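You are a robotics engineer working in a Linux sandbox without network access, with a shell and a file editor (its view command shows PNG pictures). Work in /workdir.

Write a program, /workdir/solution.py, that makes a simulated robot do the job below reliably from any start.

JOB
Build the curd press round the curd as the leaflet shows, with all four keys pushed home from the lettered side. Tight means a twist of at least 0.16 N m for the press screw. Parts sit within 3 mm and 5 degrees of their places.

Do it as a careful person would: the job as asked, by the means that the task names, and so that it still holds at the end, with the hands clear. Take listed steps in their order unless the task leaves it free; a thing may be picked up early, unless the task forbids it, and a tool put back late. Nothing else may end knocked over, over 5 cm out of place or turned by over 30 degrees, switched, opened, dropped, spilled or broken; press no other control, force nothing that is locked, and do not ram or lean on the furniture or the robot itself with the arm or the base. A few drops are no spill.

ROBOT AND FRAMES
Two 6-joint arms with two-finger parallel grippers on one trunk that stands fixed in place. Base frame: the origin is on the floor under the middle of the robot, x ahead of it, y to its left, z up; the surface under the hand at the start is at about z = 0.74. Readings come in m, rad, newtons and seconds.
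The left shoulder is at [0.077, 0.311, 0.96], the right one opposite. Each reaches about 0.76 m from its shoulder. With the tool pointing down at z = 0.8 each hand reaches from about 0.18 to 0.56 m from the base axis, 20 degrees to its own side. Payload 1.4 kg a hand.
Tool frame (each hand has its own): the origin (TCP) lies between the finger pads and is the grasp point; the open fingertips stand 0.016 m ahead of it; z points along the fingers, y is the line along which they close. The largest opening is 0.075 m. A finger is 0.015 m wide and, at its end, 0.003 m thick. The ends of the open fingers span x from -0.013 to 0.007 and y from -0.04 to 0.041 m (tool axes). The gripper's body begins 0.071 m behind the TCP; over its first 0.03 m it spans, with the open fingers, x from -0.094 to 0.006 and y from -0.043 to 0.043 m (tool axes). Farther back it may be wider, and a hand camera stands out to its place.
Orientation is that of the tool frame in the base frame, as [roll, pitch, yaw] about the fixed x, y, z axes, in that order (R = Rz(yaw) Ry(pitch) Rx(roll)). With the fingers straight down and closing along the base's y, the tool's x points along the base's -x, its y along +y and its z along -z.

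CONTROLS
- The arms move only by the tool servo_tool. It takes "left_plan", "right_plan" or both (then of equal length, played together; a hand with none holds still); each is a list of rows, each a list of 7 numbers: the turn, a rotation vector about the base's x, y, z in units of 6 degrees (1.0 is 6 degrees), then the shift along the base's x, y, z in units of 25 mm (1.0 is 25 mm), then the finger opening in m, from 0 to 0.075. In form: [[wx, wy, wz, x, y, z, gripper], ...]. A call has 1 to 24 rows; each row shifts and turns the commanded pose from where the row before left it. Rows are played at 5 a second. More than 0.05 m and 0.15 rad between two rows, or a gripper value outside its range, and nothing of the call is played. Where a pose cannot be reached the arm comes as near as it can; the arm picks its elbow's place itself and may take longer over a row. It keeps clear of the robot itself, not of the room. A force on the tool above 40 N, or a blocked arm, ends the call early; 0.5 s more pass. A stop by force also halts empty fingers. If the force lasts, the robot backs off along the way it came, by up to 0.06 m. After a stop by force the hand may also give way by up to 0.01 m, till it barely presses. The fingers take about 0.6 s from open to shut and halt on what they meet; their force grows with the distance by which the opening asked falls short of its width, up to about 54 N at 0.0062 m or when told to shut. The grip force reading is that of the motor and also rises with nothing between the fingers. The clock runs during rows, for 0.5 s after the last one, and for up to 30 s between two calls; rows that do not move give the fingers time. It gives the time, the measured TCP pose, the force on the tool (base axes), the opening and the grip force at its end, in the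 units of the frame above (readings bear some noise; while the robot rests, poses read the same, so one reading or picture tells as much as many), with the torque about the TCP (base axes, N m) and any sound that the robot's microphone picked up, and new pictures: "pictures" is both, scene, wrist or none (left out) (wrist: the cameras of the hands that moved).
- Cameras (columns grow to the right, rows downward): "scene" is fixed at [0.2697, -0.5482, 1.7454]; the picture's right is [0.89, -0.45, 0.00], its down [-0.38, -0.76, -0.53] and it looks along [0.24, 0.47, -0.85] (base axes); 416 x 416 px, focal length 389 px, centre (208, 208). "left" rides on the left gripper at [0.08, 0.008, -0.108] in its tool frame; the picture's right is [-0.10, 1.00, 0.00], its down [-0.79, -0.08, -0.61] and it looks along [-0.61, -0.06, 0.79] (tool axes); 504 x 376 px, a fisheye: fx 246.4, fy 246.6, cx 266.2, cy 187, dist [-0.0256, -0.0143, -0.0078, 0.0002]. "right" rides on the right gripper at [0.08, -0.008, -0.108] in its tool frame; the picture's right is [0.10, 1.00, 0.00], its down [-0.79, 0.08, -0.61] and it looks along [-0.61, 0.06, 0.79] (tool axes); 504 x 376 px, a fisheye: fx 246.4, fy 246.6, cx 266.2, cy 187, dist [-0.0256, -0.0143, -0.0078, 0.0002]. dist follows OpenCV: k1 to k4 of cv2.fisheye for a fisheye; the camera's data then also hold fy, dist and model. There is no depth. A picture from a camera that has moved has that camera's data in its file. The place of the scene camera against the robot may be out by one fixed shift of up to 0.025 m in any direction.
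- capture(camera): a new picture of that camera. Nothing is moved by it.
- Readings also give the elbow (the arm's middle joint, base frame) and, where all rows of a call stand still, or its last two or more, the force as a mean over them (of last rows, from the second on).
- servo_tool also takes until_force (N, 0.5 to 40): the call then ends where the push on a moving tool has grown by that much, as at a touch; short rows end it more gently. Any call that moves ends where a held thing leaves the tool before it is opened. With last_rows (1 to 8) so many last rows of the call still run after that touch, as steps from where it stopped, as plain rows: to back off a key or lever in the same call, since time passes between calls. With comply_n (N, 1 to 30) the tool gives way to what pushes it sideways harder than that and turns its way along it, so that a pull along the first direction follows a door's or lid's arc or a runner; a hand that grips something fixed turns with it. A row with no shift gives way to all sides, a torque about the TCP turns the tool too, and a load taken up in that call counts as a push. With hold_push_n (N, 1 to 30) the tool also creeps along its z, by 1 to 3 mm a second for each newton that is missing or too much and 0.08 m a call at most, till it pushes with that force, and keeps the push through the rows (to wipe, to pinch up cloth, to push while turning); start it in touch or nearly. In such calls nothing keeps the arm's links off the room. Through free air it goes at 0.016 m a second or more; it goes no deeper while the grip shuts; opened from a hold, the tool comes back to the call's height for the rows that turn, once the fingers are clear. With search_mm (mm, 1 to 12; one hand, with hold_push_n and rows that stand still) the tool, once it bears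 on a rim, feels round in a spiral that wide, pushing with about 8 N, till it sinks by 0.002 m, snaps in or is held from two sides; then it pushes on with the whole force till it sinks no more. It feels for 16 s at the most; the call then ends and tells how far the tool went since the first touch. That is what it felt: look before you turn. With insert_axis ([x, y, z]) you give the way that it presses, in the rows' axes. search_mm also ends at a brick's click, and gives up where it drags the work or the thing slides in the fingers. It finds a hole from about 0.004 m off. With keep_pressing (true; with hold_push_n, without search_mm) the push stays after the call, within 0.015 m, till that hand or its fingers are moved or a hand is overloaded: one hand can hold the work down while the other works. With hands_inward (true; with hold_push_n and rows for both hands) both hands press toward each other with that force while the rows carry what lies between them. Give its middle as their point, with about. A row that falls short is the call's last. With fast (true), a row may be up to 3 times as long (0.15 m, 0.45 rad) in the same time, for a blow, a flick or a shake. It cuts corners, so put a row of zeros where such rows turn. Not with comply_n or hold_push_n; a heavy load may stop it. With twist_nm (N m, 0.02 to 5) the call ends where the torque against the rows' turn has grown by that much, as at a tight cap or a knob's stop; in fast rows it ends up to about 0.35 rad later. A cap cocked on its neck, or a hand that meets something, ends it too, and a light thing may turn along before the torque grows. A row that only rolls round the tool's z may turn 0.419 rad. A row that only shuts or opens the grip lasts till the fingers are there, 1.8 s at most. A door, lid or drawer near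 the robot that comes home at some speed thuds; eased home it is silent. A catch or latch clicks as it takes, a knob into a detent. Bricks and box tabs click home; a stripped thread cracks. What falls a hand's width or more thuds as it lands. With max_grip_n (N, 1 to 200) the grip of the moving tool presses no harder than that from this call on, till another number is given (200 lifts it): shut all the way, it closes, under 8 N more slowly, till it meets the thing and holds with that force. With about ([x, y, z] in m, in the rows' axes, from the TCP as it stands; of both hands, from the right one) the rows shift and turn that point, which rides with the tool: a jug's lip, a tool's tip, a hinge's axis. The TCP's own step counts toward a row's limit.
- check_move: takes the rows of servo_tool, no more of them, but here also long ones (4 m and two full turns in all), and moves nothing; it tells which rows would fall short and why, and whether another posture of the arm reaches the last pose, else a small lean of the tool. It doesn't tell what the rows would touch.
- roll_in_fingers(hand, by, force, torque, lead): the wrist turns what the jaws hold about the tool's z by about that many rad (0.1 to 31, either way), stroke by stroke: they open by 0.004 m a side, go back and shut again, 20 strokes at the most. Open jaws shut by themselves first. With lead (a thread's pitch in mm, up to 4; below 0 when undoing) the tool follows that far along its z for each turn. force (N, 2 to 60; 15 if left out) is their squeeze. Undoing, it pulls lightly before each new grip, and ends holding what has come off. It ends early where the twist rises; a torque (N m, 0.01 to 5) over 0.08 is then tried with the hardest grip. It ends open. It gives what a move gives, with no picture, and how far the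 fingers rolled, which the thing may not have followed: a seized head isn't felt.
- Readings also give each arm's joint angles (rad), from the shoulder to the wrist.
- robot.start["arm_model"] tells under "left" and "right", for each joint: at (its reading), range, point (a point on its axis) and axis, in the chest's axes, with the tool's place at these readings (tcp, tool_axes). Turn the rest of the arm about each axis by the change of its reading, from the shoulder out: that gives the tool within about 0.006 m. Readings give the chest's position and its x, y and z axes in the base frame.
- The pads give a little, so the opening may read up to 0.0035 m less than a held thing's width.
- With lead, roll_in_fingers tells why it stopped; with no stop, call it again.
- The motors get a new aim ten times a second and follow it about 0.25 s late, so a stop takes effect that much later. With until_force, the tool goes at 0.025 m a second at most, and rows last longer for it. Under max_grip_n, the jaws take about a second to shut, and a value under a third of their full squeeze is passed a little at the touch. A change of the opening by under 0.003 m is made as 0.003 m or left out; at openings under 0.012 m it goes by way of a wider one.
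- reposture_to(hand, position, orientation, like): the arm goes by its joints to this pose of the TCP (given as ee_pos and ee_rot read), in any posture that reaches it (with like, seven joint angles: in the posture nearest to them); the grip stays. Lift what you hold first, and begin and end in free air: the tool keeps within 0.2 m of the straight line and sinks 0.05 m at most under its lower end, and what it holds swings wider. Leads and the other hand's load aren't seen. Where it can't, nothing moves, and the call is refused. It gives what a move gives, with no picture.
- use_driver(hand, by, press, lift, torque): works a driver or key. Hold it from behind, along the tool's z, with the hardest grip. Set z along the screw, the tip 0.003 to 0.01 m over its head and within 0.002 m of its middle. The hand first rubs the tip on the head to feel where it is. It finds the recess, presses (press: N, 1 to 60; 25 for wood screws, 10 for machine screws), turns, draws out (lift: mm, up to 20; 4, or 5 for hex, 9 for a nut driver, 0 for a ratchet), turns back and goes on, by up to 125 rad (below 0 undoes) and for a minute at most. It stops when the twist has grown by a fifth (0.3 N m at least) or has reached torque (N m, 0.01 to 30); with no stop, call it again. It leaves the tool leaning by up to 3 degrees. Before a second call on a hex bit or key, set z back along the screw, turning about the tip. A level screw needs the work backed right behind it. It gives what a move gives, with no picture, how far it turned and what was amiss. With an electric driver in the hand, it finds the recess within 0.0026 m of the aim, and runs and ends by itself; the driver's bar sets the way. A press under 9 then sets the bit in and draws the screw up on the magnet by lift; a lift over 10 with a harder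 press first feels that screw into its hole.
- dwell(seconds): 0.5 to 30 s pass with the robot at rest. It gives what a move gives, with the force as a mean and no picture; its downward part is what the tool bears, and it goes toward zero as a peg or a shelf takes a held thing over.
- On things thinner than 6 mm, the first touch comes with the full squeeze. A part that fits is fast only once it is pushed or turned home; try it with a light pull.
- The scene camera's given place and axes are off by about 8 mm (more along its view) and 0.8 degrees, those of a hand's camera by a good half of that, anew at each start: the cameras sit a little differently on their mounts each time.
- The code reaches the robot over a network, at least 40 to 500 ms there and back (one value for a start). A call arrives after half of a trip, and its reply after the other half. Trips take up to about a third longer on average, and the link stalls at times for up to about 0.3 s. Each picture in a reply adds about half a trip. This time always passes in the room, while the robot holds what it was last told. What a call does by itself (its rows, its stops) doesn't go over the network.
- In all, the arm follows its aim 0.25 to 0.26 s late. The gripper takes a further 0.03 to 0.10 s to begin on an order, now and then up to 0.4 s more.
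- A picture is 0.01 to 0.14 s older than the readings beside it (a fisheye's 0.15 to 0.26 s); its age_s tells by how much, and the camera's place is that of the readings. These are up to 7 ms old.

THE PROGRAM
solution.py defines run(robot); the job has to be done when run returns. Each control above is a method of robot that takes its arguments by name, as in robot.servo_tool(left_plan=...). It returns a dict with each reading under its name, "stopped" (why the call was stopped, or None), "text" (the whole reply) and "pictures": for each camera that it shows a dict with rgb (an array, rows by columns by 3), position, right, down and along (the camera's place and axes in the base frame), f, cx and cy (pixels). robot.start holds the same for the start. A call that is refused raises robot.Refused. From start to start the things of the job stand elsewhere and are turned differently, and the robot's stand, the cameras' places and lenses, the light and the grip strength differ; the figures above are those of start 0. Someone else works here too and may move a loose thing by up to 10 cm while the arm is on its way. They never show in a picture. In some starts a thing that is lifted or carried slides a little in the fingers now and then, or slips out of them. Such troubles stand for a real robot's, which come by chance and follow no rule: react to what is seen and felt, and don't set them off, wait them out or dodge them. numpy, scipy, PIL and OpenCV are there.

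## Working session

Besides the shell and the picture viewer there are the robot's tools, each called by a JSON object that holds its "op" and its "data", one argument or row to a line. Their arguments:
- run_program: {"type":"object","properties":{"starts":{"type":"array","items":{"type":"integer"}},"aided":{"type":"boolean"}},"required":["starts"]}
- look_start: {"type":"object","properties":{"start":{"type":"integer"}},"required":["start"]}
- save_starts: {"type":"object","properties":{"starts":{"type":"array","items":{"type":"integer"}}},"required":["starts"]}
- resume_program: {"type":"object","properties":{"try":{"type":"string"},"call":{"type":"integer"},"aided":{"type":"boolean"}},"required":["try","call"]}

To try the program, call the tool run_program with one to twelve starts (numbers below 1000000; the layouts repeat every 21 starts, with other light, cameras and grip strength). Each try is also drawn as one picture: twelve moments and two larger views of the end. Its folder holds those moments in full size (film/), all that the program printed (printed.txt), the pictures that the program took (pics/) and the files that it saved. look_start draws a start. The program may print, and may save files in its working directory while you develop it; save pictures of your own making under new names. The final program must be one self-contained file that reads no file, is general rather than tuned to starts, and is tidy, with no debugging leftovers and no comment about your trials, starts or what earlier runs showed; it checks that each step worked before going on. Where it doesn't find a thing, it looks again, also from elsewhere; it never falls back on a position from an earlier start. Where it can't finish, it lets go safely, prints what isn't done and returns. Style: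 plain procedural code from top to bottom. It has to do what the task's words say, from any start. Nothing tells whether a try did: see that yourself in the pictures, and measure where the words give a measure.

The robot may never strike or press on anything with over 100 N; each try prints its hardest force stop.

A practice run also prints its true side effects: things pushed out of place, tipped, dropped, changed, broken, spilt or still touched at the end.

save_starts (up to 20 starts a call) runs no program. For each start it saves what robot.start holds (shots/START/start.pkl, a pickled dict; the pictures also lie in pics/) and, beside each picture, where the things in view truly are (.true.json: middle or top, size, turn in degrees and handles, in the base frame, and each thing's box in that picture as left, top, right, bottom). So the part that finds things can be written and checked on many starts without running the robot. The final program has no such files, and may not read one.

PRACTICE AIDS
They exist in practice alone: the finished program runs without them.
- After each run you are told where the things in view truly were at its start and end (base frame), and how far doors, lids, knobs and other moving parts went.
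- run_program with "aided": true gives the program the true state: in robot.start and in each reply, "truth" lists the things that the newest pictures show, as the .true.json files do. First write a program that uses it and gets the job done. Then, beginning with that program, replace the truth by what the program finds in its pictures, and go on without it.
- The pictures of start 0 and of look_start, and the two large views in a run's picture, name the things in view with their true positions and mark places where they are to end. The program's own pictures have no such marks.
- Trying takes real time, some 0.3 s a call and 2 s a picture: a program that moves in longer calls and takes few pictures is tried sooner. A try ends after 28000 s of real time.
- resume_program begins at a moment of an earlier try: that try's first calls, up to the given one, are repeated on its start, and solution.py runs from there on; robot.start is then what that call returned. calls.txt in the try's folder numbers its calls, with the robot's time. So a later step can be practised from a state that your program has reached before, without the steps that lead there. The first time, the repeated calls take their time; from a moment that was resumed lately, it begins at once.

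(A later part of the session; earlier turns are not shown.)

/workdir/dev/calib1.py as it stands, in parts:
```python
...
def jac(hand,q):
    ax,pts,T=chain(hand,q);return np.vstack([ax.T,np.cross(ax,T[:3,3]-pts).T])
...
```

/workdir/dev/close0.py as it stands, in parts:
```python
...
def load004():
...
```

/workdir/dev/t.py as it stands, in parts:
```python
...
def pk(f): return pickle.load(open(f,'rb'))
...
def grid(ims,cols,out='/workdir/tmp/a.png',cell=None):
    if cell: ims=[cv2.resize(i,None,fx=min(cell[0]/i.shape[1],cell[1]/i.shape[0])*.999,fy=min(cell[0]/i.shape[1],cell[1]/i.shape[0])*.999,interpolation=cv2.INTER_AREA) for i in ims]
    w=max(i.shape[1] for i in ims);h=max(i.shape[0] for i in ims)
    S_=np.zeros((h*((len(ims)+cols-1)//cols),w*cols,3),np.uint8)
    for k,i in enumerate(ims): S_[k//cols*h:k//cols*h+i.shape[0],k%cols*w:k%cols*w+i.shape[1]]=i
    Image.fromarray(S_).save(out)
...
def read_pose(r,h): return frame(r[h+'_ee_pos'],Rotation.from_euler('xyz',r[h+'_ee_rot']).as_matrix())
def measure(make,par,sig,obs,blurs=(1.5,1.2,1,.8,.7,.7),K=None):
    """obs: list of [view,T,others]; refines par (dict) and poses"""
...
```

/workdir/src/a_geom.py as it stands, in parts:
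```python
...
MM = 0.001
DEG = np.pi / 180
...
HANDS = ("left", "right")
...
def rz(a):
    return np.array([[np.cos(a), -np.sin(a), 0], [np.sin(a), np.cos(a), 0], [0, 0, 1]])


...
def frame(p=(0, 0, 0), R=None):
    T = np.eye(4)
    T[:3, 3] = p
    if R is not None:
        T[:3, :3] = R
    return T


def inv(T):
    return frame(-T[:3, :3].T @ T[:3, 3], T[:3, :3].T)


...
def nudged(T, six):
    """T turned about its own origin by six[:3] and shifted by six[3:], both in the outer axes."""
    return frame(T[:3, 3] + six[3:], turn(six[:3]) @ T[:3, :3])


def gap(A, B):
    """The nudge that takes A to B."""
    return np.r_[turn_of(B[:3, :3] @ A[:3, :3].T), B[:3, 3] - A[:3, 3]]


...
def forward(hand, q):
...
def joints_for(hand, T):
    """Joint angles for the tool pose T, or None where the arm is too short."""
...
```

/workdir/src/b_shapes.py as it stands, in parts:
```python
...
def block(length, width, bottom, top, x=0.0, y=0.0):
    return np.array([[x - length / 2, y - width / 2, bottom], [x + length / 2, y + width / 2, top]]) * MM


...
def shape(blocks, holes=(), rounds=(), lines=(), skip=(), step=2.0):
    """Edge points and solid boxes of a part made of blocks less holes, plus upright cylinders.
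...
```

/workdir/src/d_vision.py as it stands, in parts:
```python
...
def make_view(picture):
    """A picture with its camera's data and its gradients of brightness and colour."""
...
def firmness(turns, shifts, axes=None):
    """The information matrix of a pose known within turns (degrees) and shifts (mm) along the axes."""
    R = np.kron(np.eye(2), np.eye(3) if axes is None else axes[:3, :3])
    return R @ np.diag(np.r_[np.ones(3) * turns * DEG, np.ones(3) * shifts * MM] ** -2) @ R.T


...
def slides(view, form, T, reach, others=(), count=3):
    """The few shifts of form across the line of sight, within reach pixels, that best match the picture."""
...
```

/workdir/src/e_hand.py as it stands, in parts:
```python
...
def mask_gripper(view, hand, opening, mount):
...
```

View /workdir/tmp/a.png

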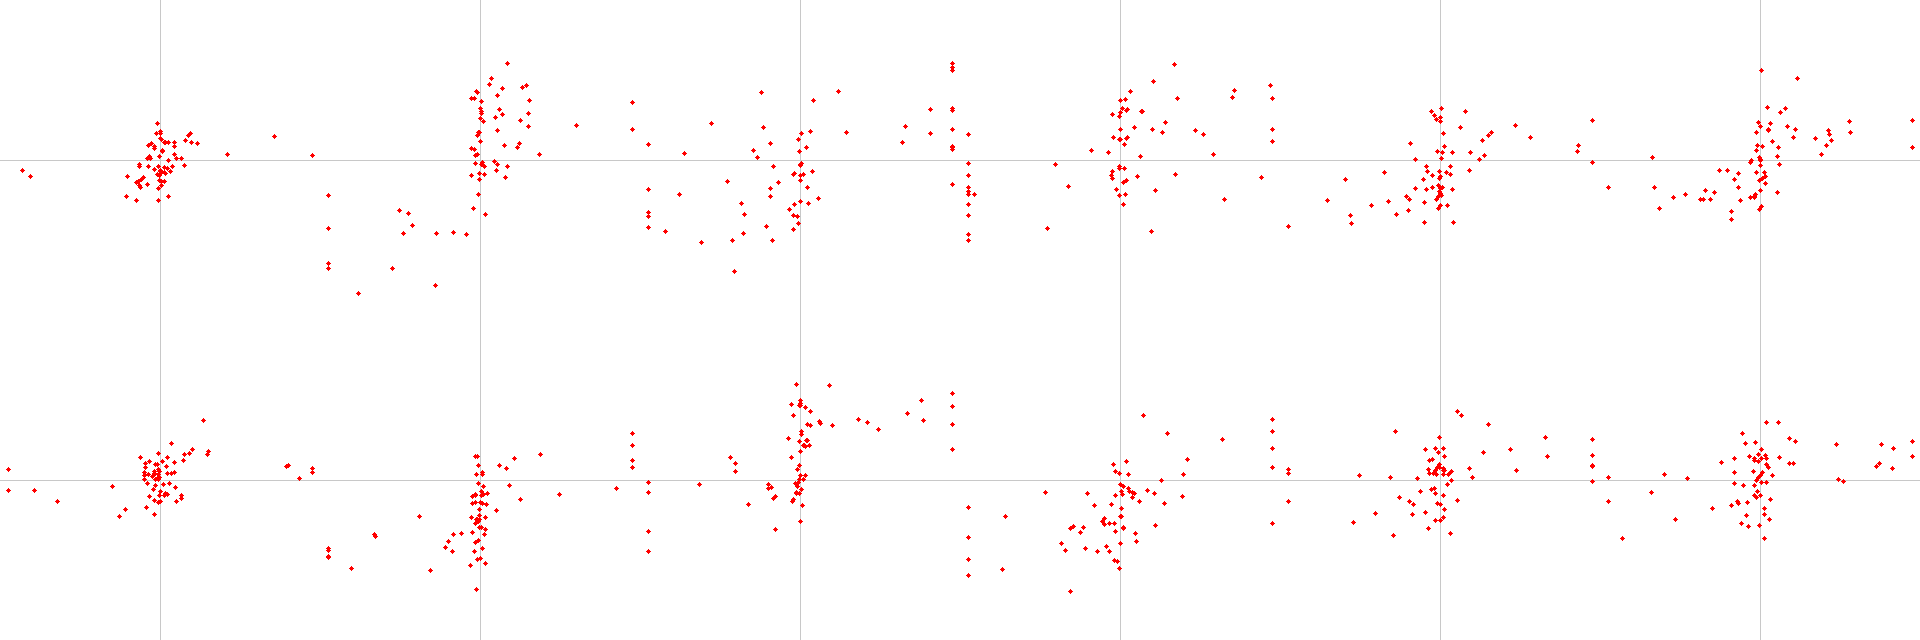

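View /workdir/tmp/b.png

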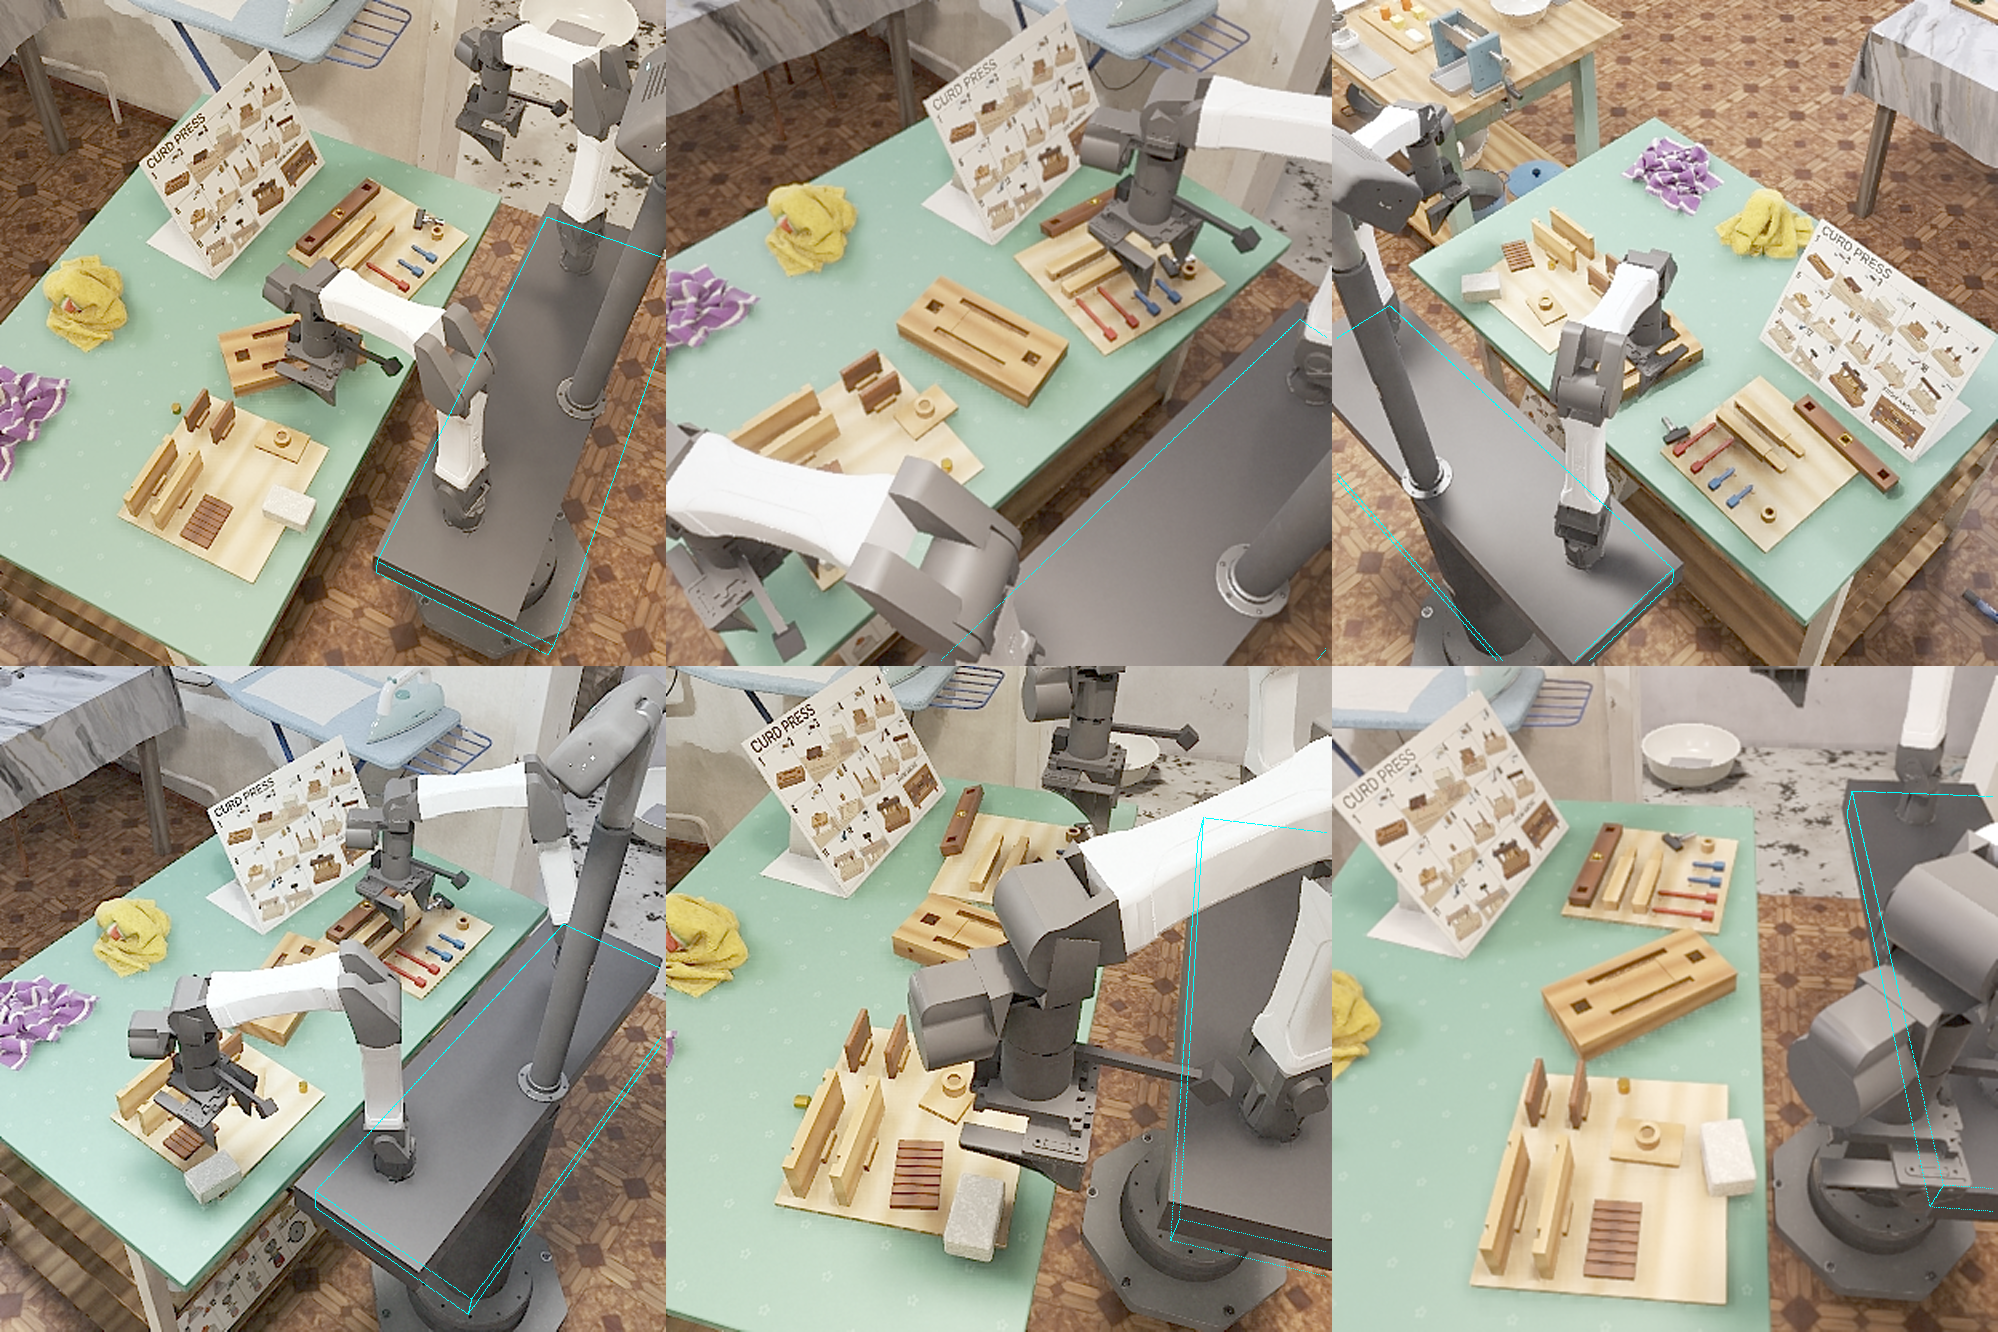

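```bash
cd /workdir; cat > dev/x1.py <<'E'
exec(open('/workdir/dev/t.py').read())
L=pk('runs/007_start1/log.pkl');st=pk('shots/1/start.pkl');U=np.r_[[DEG]*3,[MM]*3]
for h in HANDS:
    C=read_pose(st,h);Q=[];QC=[];P=[];CC=[]
    for t,kw,r in L:
        for row in kw[h+'_plan']: C=nudged(C,np.r_[np.array(row[:3])*6*DEG,np.array(row[3:6])*.025])
        Q.append(joints_for(h,read_pose(r,h)));QC.append(joints_for(h,C));P.append(read_pose(r,h));CC.append(C)
    Q=np.array(Q);QC=np.array(QC)
    print(h,'cmd-meas sd',np.round(np.std([gap(p,c)/U for p,c in zip(P,CC)],0),2),'mean',np.round(np.mean([gap(p,c)/U for p,c in zip(P,CC)],0),2))
    print('naive delta',np.round(np.std([(gap(P[i],P[i+1])-gap(CC[i],CC[i+1]))/U for i in range(len(P)-1)],0),2))
    def res(x):
        pr=np.clip(Q[:-1],QC[1:]+x[:6]-x[6:],QC[1:]+x[:6]+x[6:])
        return np.array([gap(forward(h,a),p)/U for a,p in zip(pr,P[1:])])
    r=least_squares(lambda x:(res(x)*[3,3,3,1,1,1]).ravel(),np.r_[np.zeros(6),[.004]*6],x_scale=.001);print(np.round(r.x*1000,1),np.round(res(r.x).std(0),2))
    for i in range(10,24): print(np.round((QC[i]-QC[i-1])*1000),np.round((Q[i]-Q[i-1])*1000),np.round((QC[i]-Q[i])*1000),np.round(gap(P[i],CC[i])/U,1),L[i][2][h+'_contact_force'])
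E
python3 dev/x1.py
```

```text
left cmd-meas sd [0.26 0.35 0.22 0.68 0.63 1.68] mean [-0.05  0.05 -0.01  0.04 -0.13  0.04]
naive delta [0.34 0.46 0.25 0.77 0.87 2.17]
[ 0.2  2.6 -0.4  0.2  0.9  0.2  2.1  8.1  4.9  4.1  3.5  4.1] [0.13 0.15 0.14 0.43 0.53 0.59]
[-12.  -4. -19.   3. -34.  -8.] [ -6.  -0. -11.   2. -28.  -1.] [-3. -2.  0. -3. -5. -4.] [-0.3 -0.1 -0.1  0.9  0.1  0.9] [-5.3, 2.0, -2.5]
[ 1.  2. -3.  3.  3.  1.] [ 0.  0. -1.  1.  0.  0.] [-2. -1. -2. -1. -2. -4.] [-0.2 -0.1 -0.1  0.9  0.1  0.6] [-1.4, 0.1, -0.9]
[ 12.  15. -25.  12.  28.   2.] [  8.   6. -17.   3.  23.   1.] [  2.   9. -10.   9.   3.  -2.] [ 0.4  0.3 -0.2 -0.  -0.4 -1. ] [-6.5, 5.2, -0.7]
[ 0. -1.  2. -2.  1. -0.] [-1. -1. -0.  1. -2. -1.] [ 3.  8. -8.  6.  6. -2.] [ 0.5  0.2 -0.2 -0.  -0.3 -1.3] [-2.9, 1.0, 0.1]
[ -3.  10. -12.   5.  -1.  -8.] [ -1.  12. -15.   5.   0.  -8.] [ 1.  6. -5.  6.  5. -1.] [ 0.5  0.2 -0.1 -0.2  0.5 -0.9] [-2.6, 2.6, -0.7]
[-10.  10. -34.  27. -35.  -1.] [ -5.  15. -41.  35. -22.  -0.] [-3.  1.  2. -2. -7. -3.] [-0.3  0.2 -0.   0.1  0.3 -0.8] [-8.7, 3.5, -2.1]
[  7. -21.  54. -45.  23.   7.] [ -1. -11.  54. -43.  13.   4.] [ 5. -9.  2. -4.  3.  0.] [-0.2 -0.7 -0.2  0.4 -1.8  3.2] [3.3, -2.2, 2.4]
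[  7. -53. 113. -89.   6. -18.] [  9. -54. 109. -88.   5. -12.] [ 2. -9.  6. -6.  4. -5.] [ 0.  -0.5 -0.3  0.1  0.   1.8] [8.1, -4.4, 1.8]
[-10.  22. -49.  43. -27.  -1.] [ -5.   3. -34.  29. -17.  -1.] [-3. 10. -9.  9. -6. -5.] [ 0.   0.6 -0.2 -0.1  0.4 -1.8] [-2.3, 0.8, -0.9]
[-0.  2. -1.  0. -1. -2.] [-0.  2. -2.  1. -0. -0.] [-3.  9. -9.  8. -6. -6.] [-0.   0.6 -0.3  0.1  0.3 -1.6] [-1.0, 1.9, -0.7]
[ 0. -4.  7. -6.  2.  0.] [-1. -2.  2. -2. -0. -1.] [-1.  8. -3.  3. -4. -5.] [ 0.   0.4 -0.2 -0.3  0.2 -2.2] [6.0, -4.1, 0.8]
[-0.  7. -8.  9.  0. -4.] [ 1. 10. -7.  8. -0. -5.] [-3.  5. -4.  4. -3. -3.] [ 0.   0.3 -0.1  0.1  0.8 -1.1] [-2.6, 1.4, 0.0]
[ 0. -5.  4. -6. -0.  3.] [ 2. -1. -0.  1.  0.  0.] [-5.  1.  1. -3. -4. -0.] [-0.2  0.   0.2  0.9  0.9 -0.5] [-7.6, 5.2, -1.7]
[-4. -1.  5. -1. -1.  5.] [-5.  1.  3. -2. -3.  5.] [-3. -2.  4. -2. -1. -1.] [-0.   0.   0.2  0.2  1.4 -0.2] [-4.6, 2.4, -0.1]
right cmd-meas sd [0.21 0.23 0.19 0.7  0.62 1.03] mean [ 0.12 -0.23 -0.01  0.02  0.08  0.57]
naive delta [0.25 0.29 0.28 0.91 0.84 1.09]
[-0.   2.8 -1.4  1.   0.3 -0.4  1.1  5.3  4.8  4.3  1.9  2.8] [0.13 0.12 0.14 0.47 0.44 0.49]
[ -2.   3.   9. -21.   3. -14.] [ -4.   2.  -1. -12.  -3.  -5.] [  0.  -3.  12. -14.   1.  -5.] [-0.  -0.3  0.3 -0.3 -0.5 -1.7] [-1.8, -1.3, 0.8]
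[-5.  4.  0. -3. -2.  7.] [ -3.  -0.   5. -12.  -2.  -4.] [-2.  2.  7. -6.  1.  6.] [ 0.   0.2 -0.4 -0.6 -1.  -2.4] [0.5, 0.8, 0.4]
[ 2. -2. -1.  3.  1. -3.] [-0. -1.  0.  0. -0. -0.] [ 1.  1.  6. -4.  2.  3.] [-0.1  0.1 -0.2 -1.  -0.5 -1.8] [-0.2, -0.1, 0.1]
[ -4. -84.  92. -83.   7. -50.] [ -2. -75.  89. -79.   8. -44.] [-1. -9.  9. -7.  0. -3.] [ 0.1 -0.4  0.1 -0.5 -0.9  0.4] [4.9, 3.9, 0.8]
[  4.  60. -66.  59.  -3.  37.] [  4.  45. -47.  44.  -1.  33.] [-1.  6. -9.  8. -2.  1.] [-0.   0.3 -0.1  0.7  0.4  0.4] [-4.2, -2.6, -1.9]
[-1. -3.  6. -7. -3. -1.] [ -5.  -1.   1.  -2. -11.  -4.] [ 3.  3. -3.  2.  6.  5.] [-0.2 -0.  -0.2  0.4  0.3 -0. ] [-1.1, -0.1, -0.3]
[12.  5. -6.  8. 24.  5.] [12.  7. -8. 10. 27.  7.] [ 3.  1. -1. -0.  3.  2.] [-0.1 -0.1 -0.  -0.   0.7 -0.1] [3.7, 1.2, -0.3]
[-2. -1. -0.  4. -0. -5.] [-1.  1. -1.  2. -1.  1.] [ 2. -1. -1.  2.  4. -4.] [-0.3 -0.1  0.2 -0.2 -0.3  0.4] [0.9, -0.3, -0.4]
[ 3.  2. -1. -2.  1.  5.] [ 2.  1. -0. -0.  1.  2.] [ 3.  1. -2.  1.  4. -0.] [-0.2 -0.1  0.1  0.1  0.4  0.2] [0.3, -1.1, 0.6]
[ 1.  1.  1. -1.  0.  1.] [ 3. -1.  0. -1.  1. -1.] [ 1.  3. -1.  1.  3.  2.] [-0.1  0.1 -0.2  0.  -0.1 -0.6] [-0.4, -0.1, 1.0]
[ -1. -36.  40. -42.  -9. -44.] [  1. -26.  31. -29.  -1. -34.] [ -2.  -7.   7. -11.  -5.  -7.] [ 0.3 -0.4  0.4  0.4  0.2  0.6] [2.0, 0.4, -0.1]
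[ 2. -9. 16. -6. -0. 16.] [-1. -8. 17. -9. -6.  2.] [ 1. -8.  7. -9.  0.  7.] [ 0.5 -0.4 -0.3 -0.1  0.7  0.8] [5.5, 3.2, 0.7]
[ -1.   6. -12.   4.   1. -13.] [-0.  0.  0.  0.  2. -0.] [ 0. -2. -5. -5. -1. -6.] [ 0.2 -0.6  0.3  2.4  1.4  2.6] [-1.9, 0.0, -1.8]
[ 15.  -3.  20. -14.  22.   7.] [ 12.  -2.   8. -12.  18.   1.] [ 4. -3.  7. -6.  4.  1.] [-0.1 -0.2  0.  -0.8  0.2 -0.7] [1.8, 0.6, 1.0]
```

```bash
cd /workdir; cat > dev/x1.py <<'E'
__name__='x';exec(open('/workdir/dev/calib1.py').read())
for s in (1,2):
  L=pk(f'runs/007_start{s}/log.pkl');st=pk(f'shots/{s}/start.pkl')
  for h in HANDS[s-1:]:
    C=read_pose(st,h);E=[];T=[]
    for t,kw,r in L[:19 if s==2 else 99]:
        for row in kw[h+'_plan']: C=nudged(C,np.r_[np.array(row[:3])*6*DEG,np.array(row[3:6])*.025])
        if r['stopped']: C=read_pose(r,h)
        q=joints_for(h,read_pose(r,h));E.append(joints_for(h,C)-q);T.append(-jac(h,q).T@np.r_[r[h+'_ft_torque'],r[h+'_contact_force']])
    E=np.array(E);T=np.array(T)
    print(s,h,[np.round(np.r_[np.polyfit(E[:,j],T[:,j],1),np.std(T[:,j]-np.polyval(np.polyfit(E[:,j],T[:,j],1),E[:,j]))],2) for j in range(6)])
    if s==2:
        for e,t in list(zip(E,T))[::2]: print(np.round(e*1000),np.round(t,2))
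E
python3 dev/x1.py
```

```text
136
1 left [array([45.68, -0.  ,  0.27]), array([-36.68,  -0.21,   0.7 ]), array([114.48,  -0.29,   1.68]), array([-89.15,  -0.21,   1.21]), array([-1.92, -0.  ,  0.12]), array([6.3 , 0.  , 0.06])]
1 right [array([29.82, -0.04,  0.23]), array([-31.1 ,  -0.16,   0.38]), array([123.21,  -0.3 ,   1.05]), array([-47.41,  -0.09,   0.71]), array([-6.21,  0.02,  0.11]), array([ 4.87, -0.02,  0.08])]
2 right [array([-7.02, -0.  ,  0.11]), array([78.15, -0.21,  0.38]), array([103.93,  -0.13,   0.62]), array([11.41, -0.31,  0.34]), array([13.33,  0.04,  0.1 ]), array([10.31,  0.05,  0.06])]
[  1.  13.  -2. -12.   2.   5.] [ 0.15 -0.15 -0.68 -0.53 -0.1   0.13]
[ 1.  5. -1.  7.  0.  1.] [ 0.06  0.41 -0.06 -0.27 -0.04  0.03]
[-1. 15.  1. -4. -1. -1.] [-0.2   1.57  1.27  0.24  0.17 -0.07]
[ -1.  23.   5. -18.   0.  -1.] [-0.    1.69  0.81 -0.16  0.    0.02]
[ -2.  32.   8. -29.   0.  -2.] [ 0.12  2.6   0.67 -0.86 -0.01  0.08]
[ -1.  42.  12. -43.   0.  -2.] [-0.05  3.24  1.13 -0.73  0.08  0.  ]
[  0.  51.  14. -55.   0.  -1.] [-0.14  4.07  1.64 -0.77  0.21 -0.01]
[  0.  62.  15. -66.   2.  -1.] [-0.13  4.84  2.24 -0.66  0.2  -0.  ]
[  2.  71.  18. -78.   6.   2.] [ 0.01  5.57  2.01 -1.17  0.19  0.06]
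[ 1.  4. -0.  3.  5.  3.] [-0.09 -0.34 -0.66 -0.37  0.04  0.06]
```

```bash
cd /workdir
cat > dev/x1.py <<'E'
__name__='x';exec(open('/workdir/dev/close0.py').read())
D=pk('dev/calib0.pkl')
def tray(L=280,W=290): return shape([block(L,W,-10,0)],step=4)
for h,ref,off in (('left','grooved board',(-57,-68)),('right','long key',(40,-120))):
  obs=[];offs=[]
  for o in D:
    if o['h']!=h or o['k']>5 or o['score']<.6: continue
    r=pk(f"runs/006_start{o['s']}/r{o['k']:03d}.pkl");v=make_view(r['pictures'][h]);mask_gripper(v,h,r[h+'_gripper_width'],o['m']);v.pose=o['TB']@inv(o['seen'])
    L=sorted([t for t in r['truth'] if t['name']==ref],key=lambda t:t['centre'][0] if ref[0]=='g' else -t['centre'][1])
    if len(L)<2: continue
    F=frame([*L[0]['centre'][:2],.75],rz((L[0]['yaw']+90)*DEG));T=F@frame(np.r_[off,0]*MM)
    f=max([fit(v,tray(),st,firmness([1,1,2],[15,15,3]),blurs=(6,4,3,2,1.5,1,.7),prior=T) for st in slides(v,tray(),T,20)],key=lambda f:f.score)
    if f.score>.45: obs.append([v,f.pose,()]);offs.append(gap(np.eye(4),inv(f.pose)@F)/np.r_[[DEG]*3,[MM]*3])
  print(h,len(obs),np.median(offs,0))
  par=measure(tray,dict(L=280,W=290),dict(L=5,W=5),obs,blurs=(3,2,1.5,1,.7),K=firmness([.5,.5,2],[5,5,.5]))
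V=load004();ims=[]
for i,c,yaw in ((16,(.491,.408),3),(17,(.491,.408),3),(19,(.491,.408),3),(21,(.5,.253),3)):
    pass
ims=[cv2.resize(V[i].rgb,None,fx=1.3,fy=1.3,interpolation=cv2.INTER_CUBIC) for i in (16,17,19,21,2,8)]
grid(ims,3)
E
python3 dev/x1.py
```

```text
left 30 [ 0.505 -0.173 -0.043 56.006 64.407  1.124]
{'L': (276.58, 0.21), 'W': (291.28, 0.14)}
right 30 [  0.303   1.036  -0.033 -72.411 114.163   0.994]
{'L': (283.08, 0.2), 'W': (288.61, 0.14)}
```

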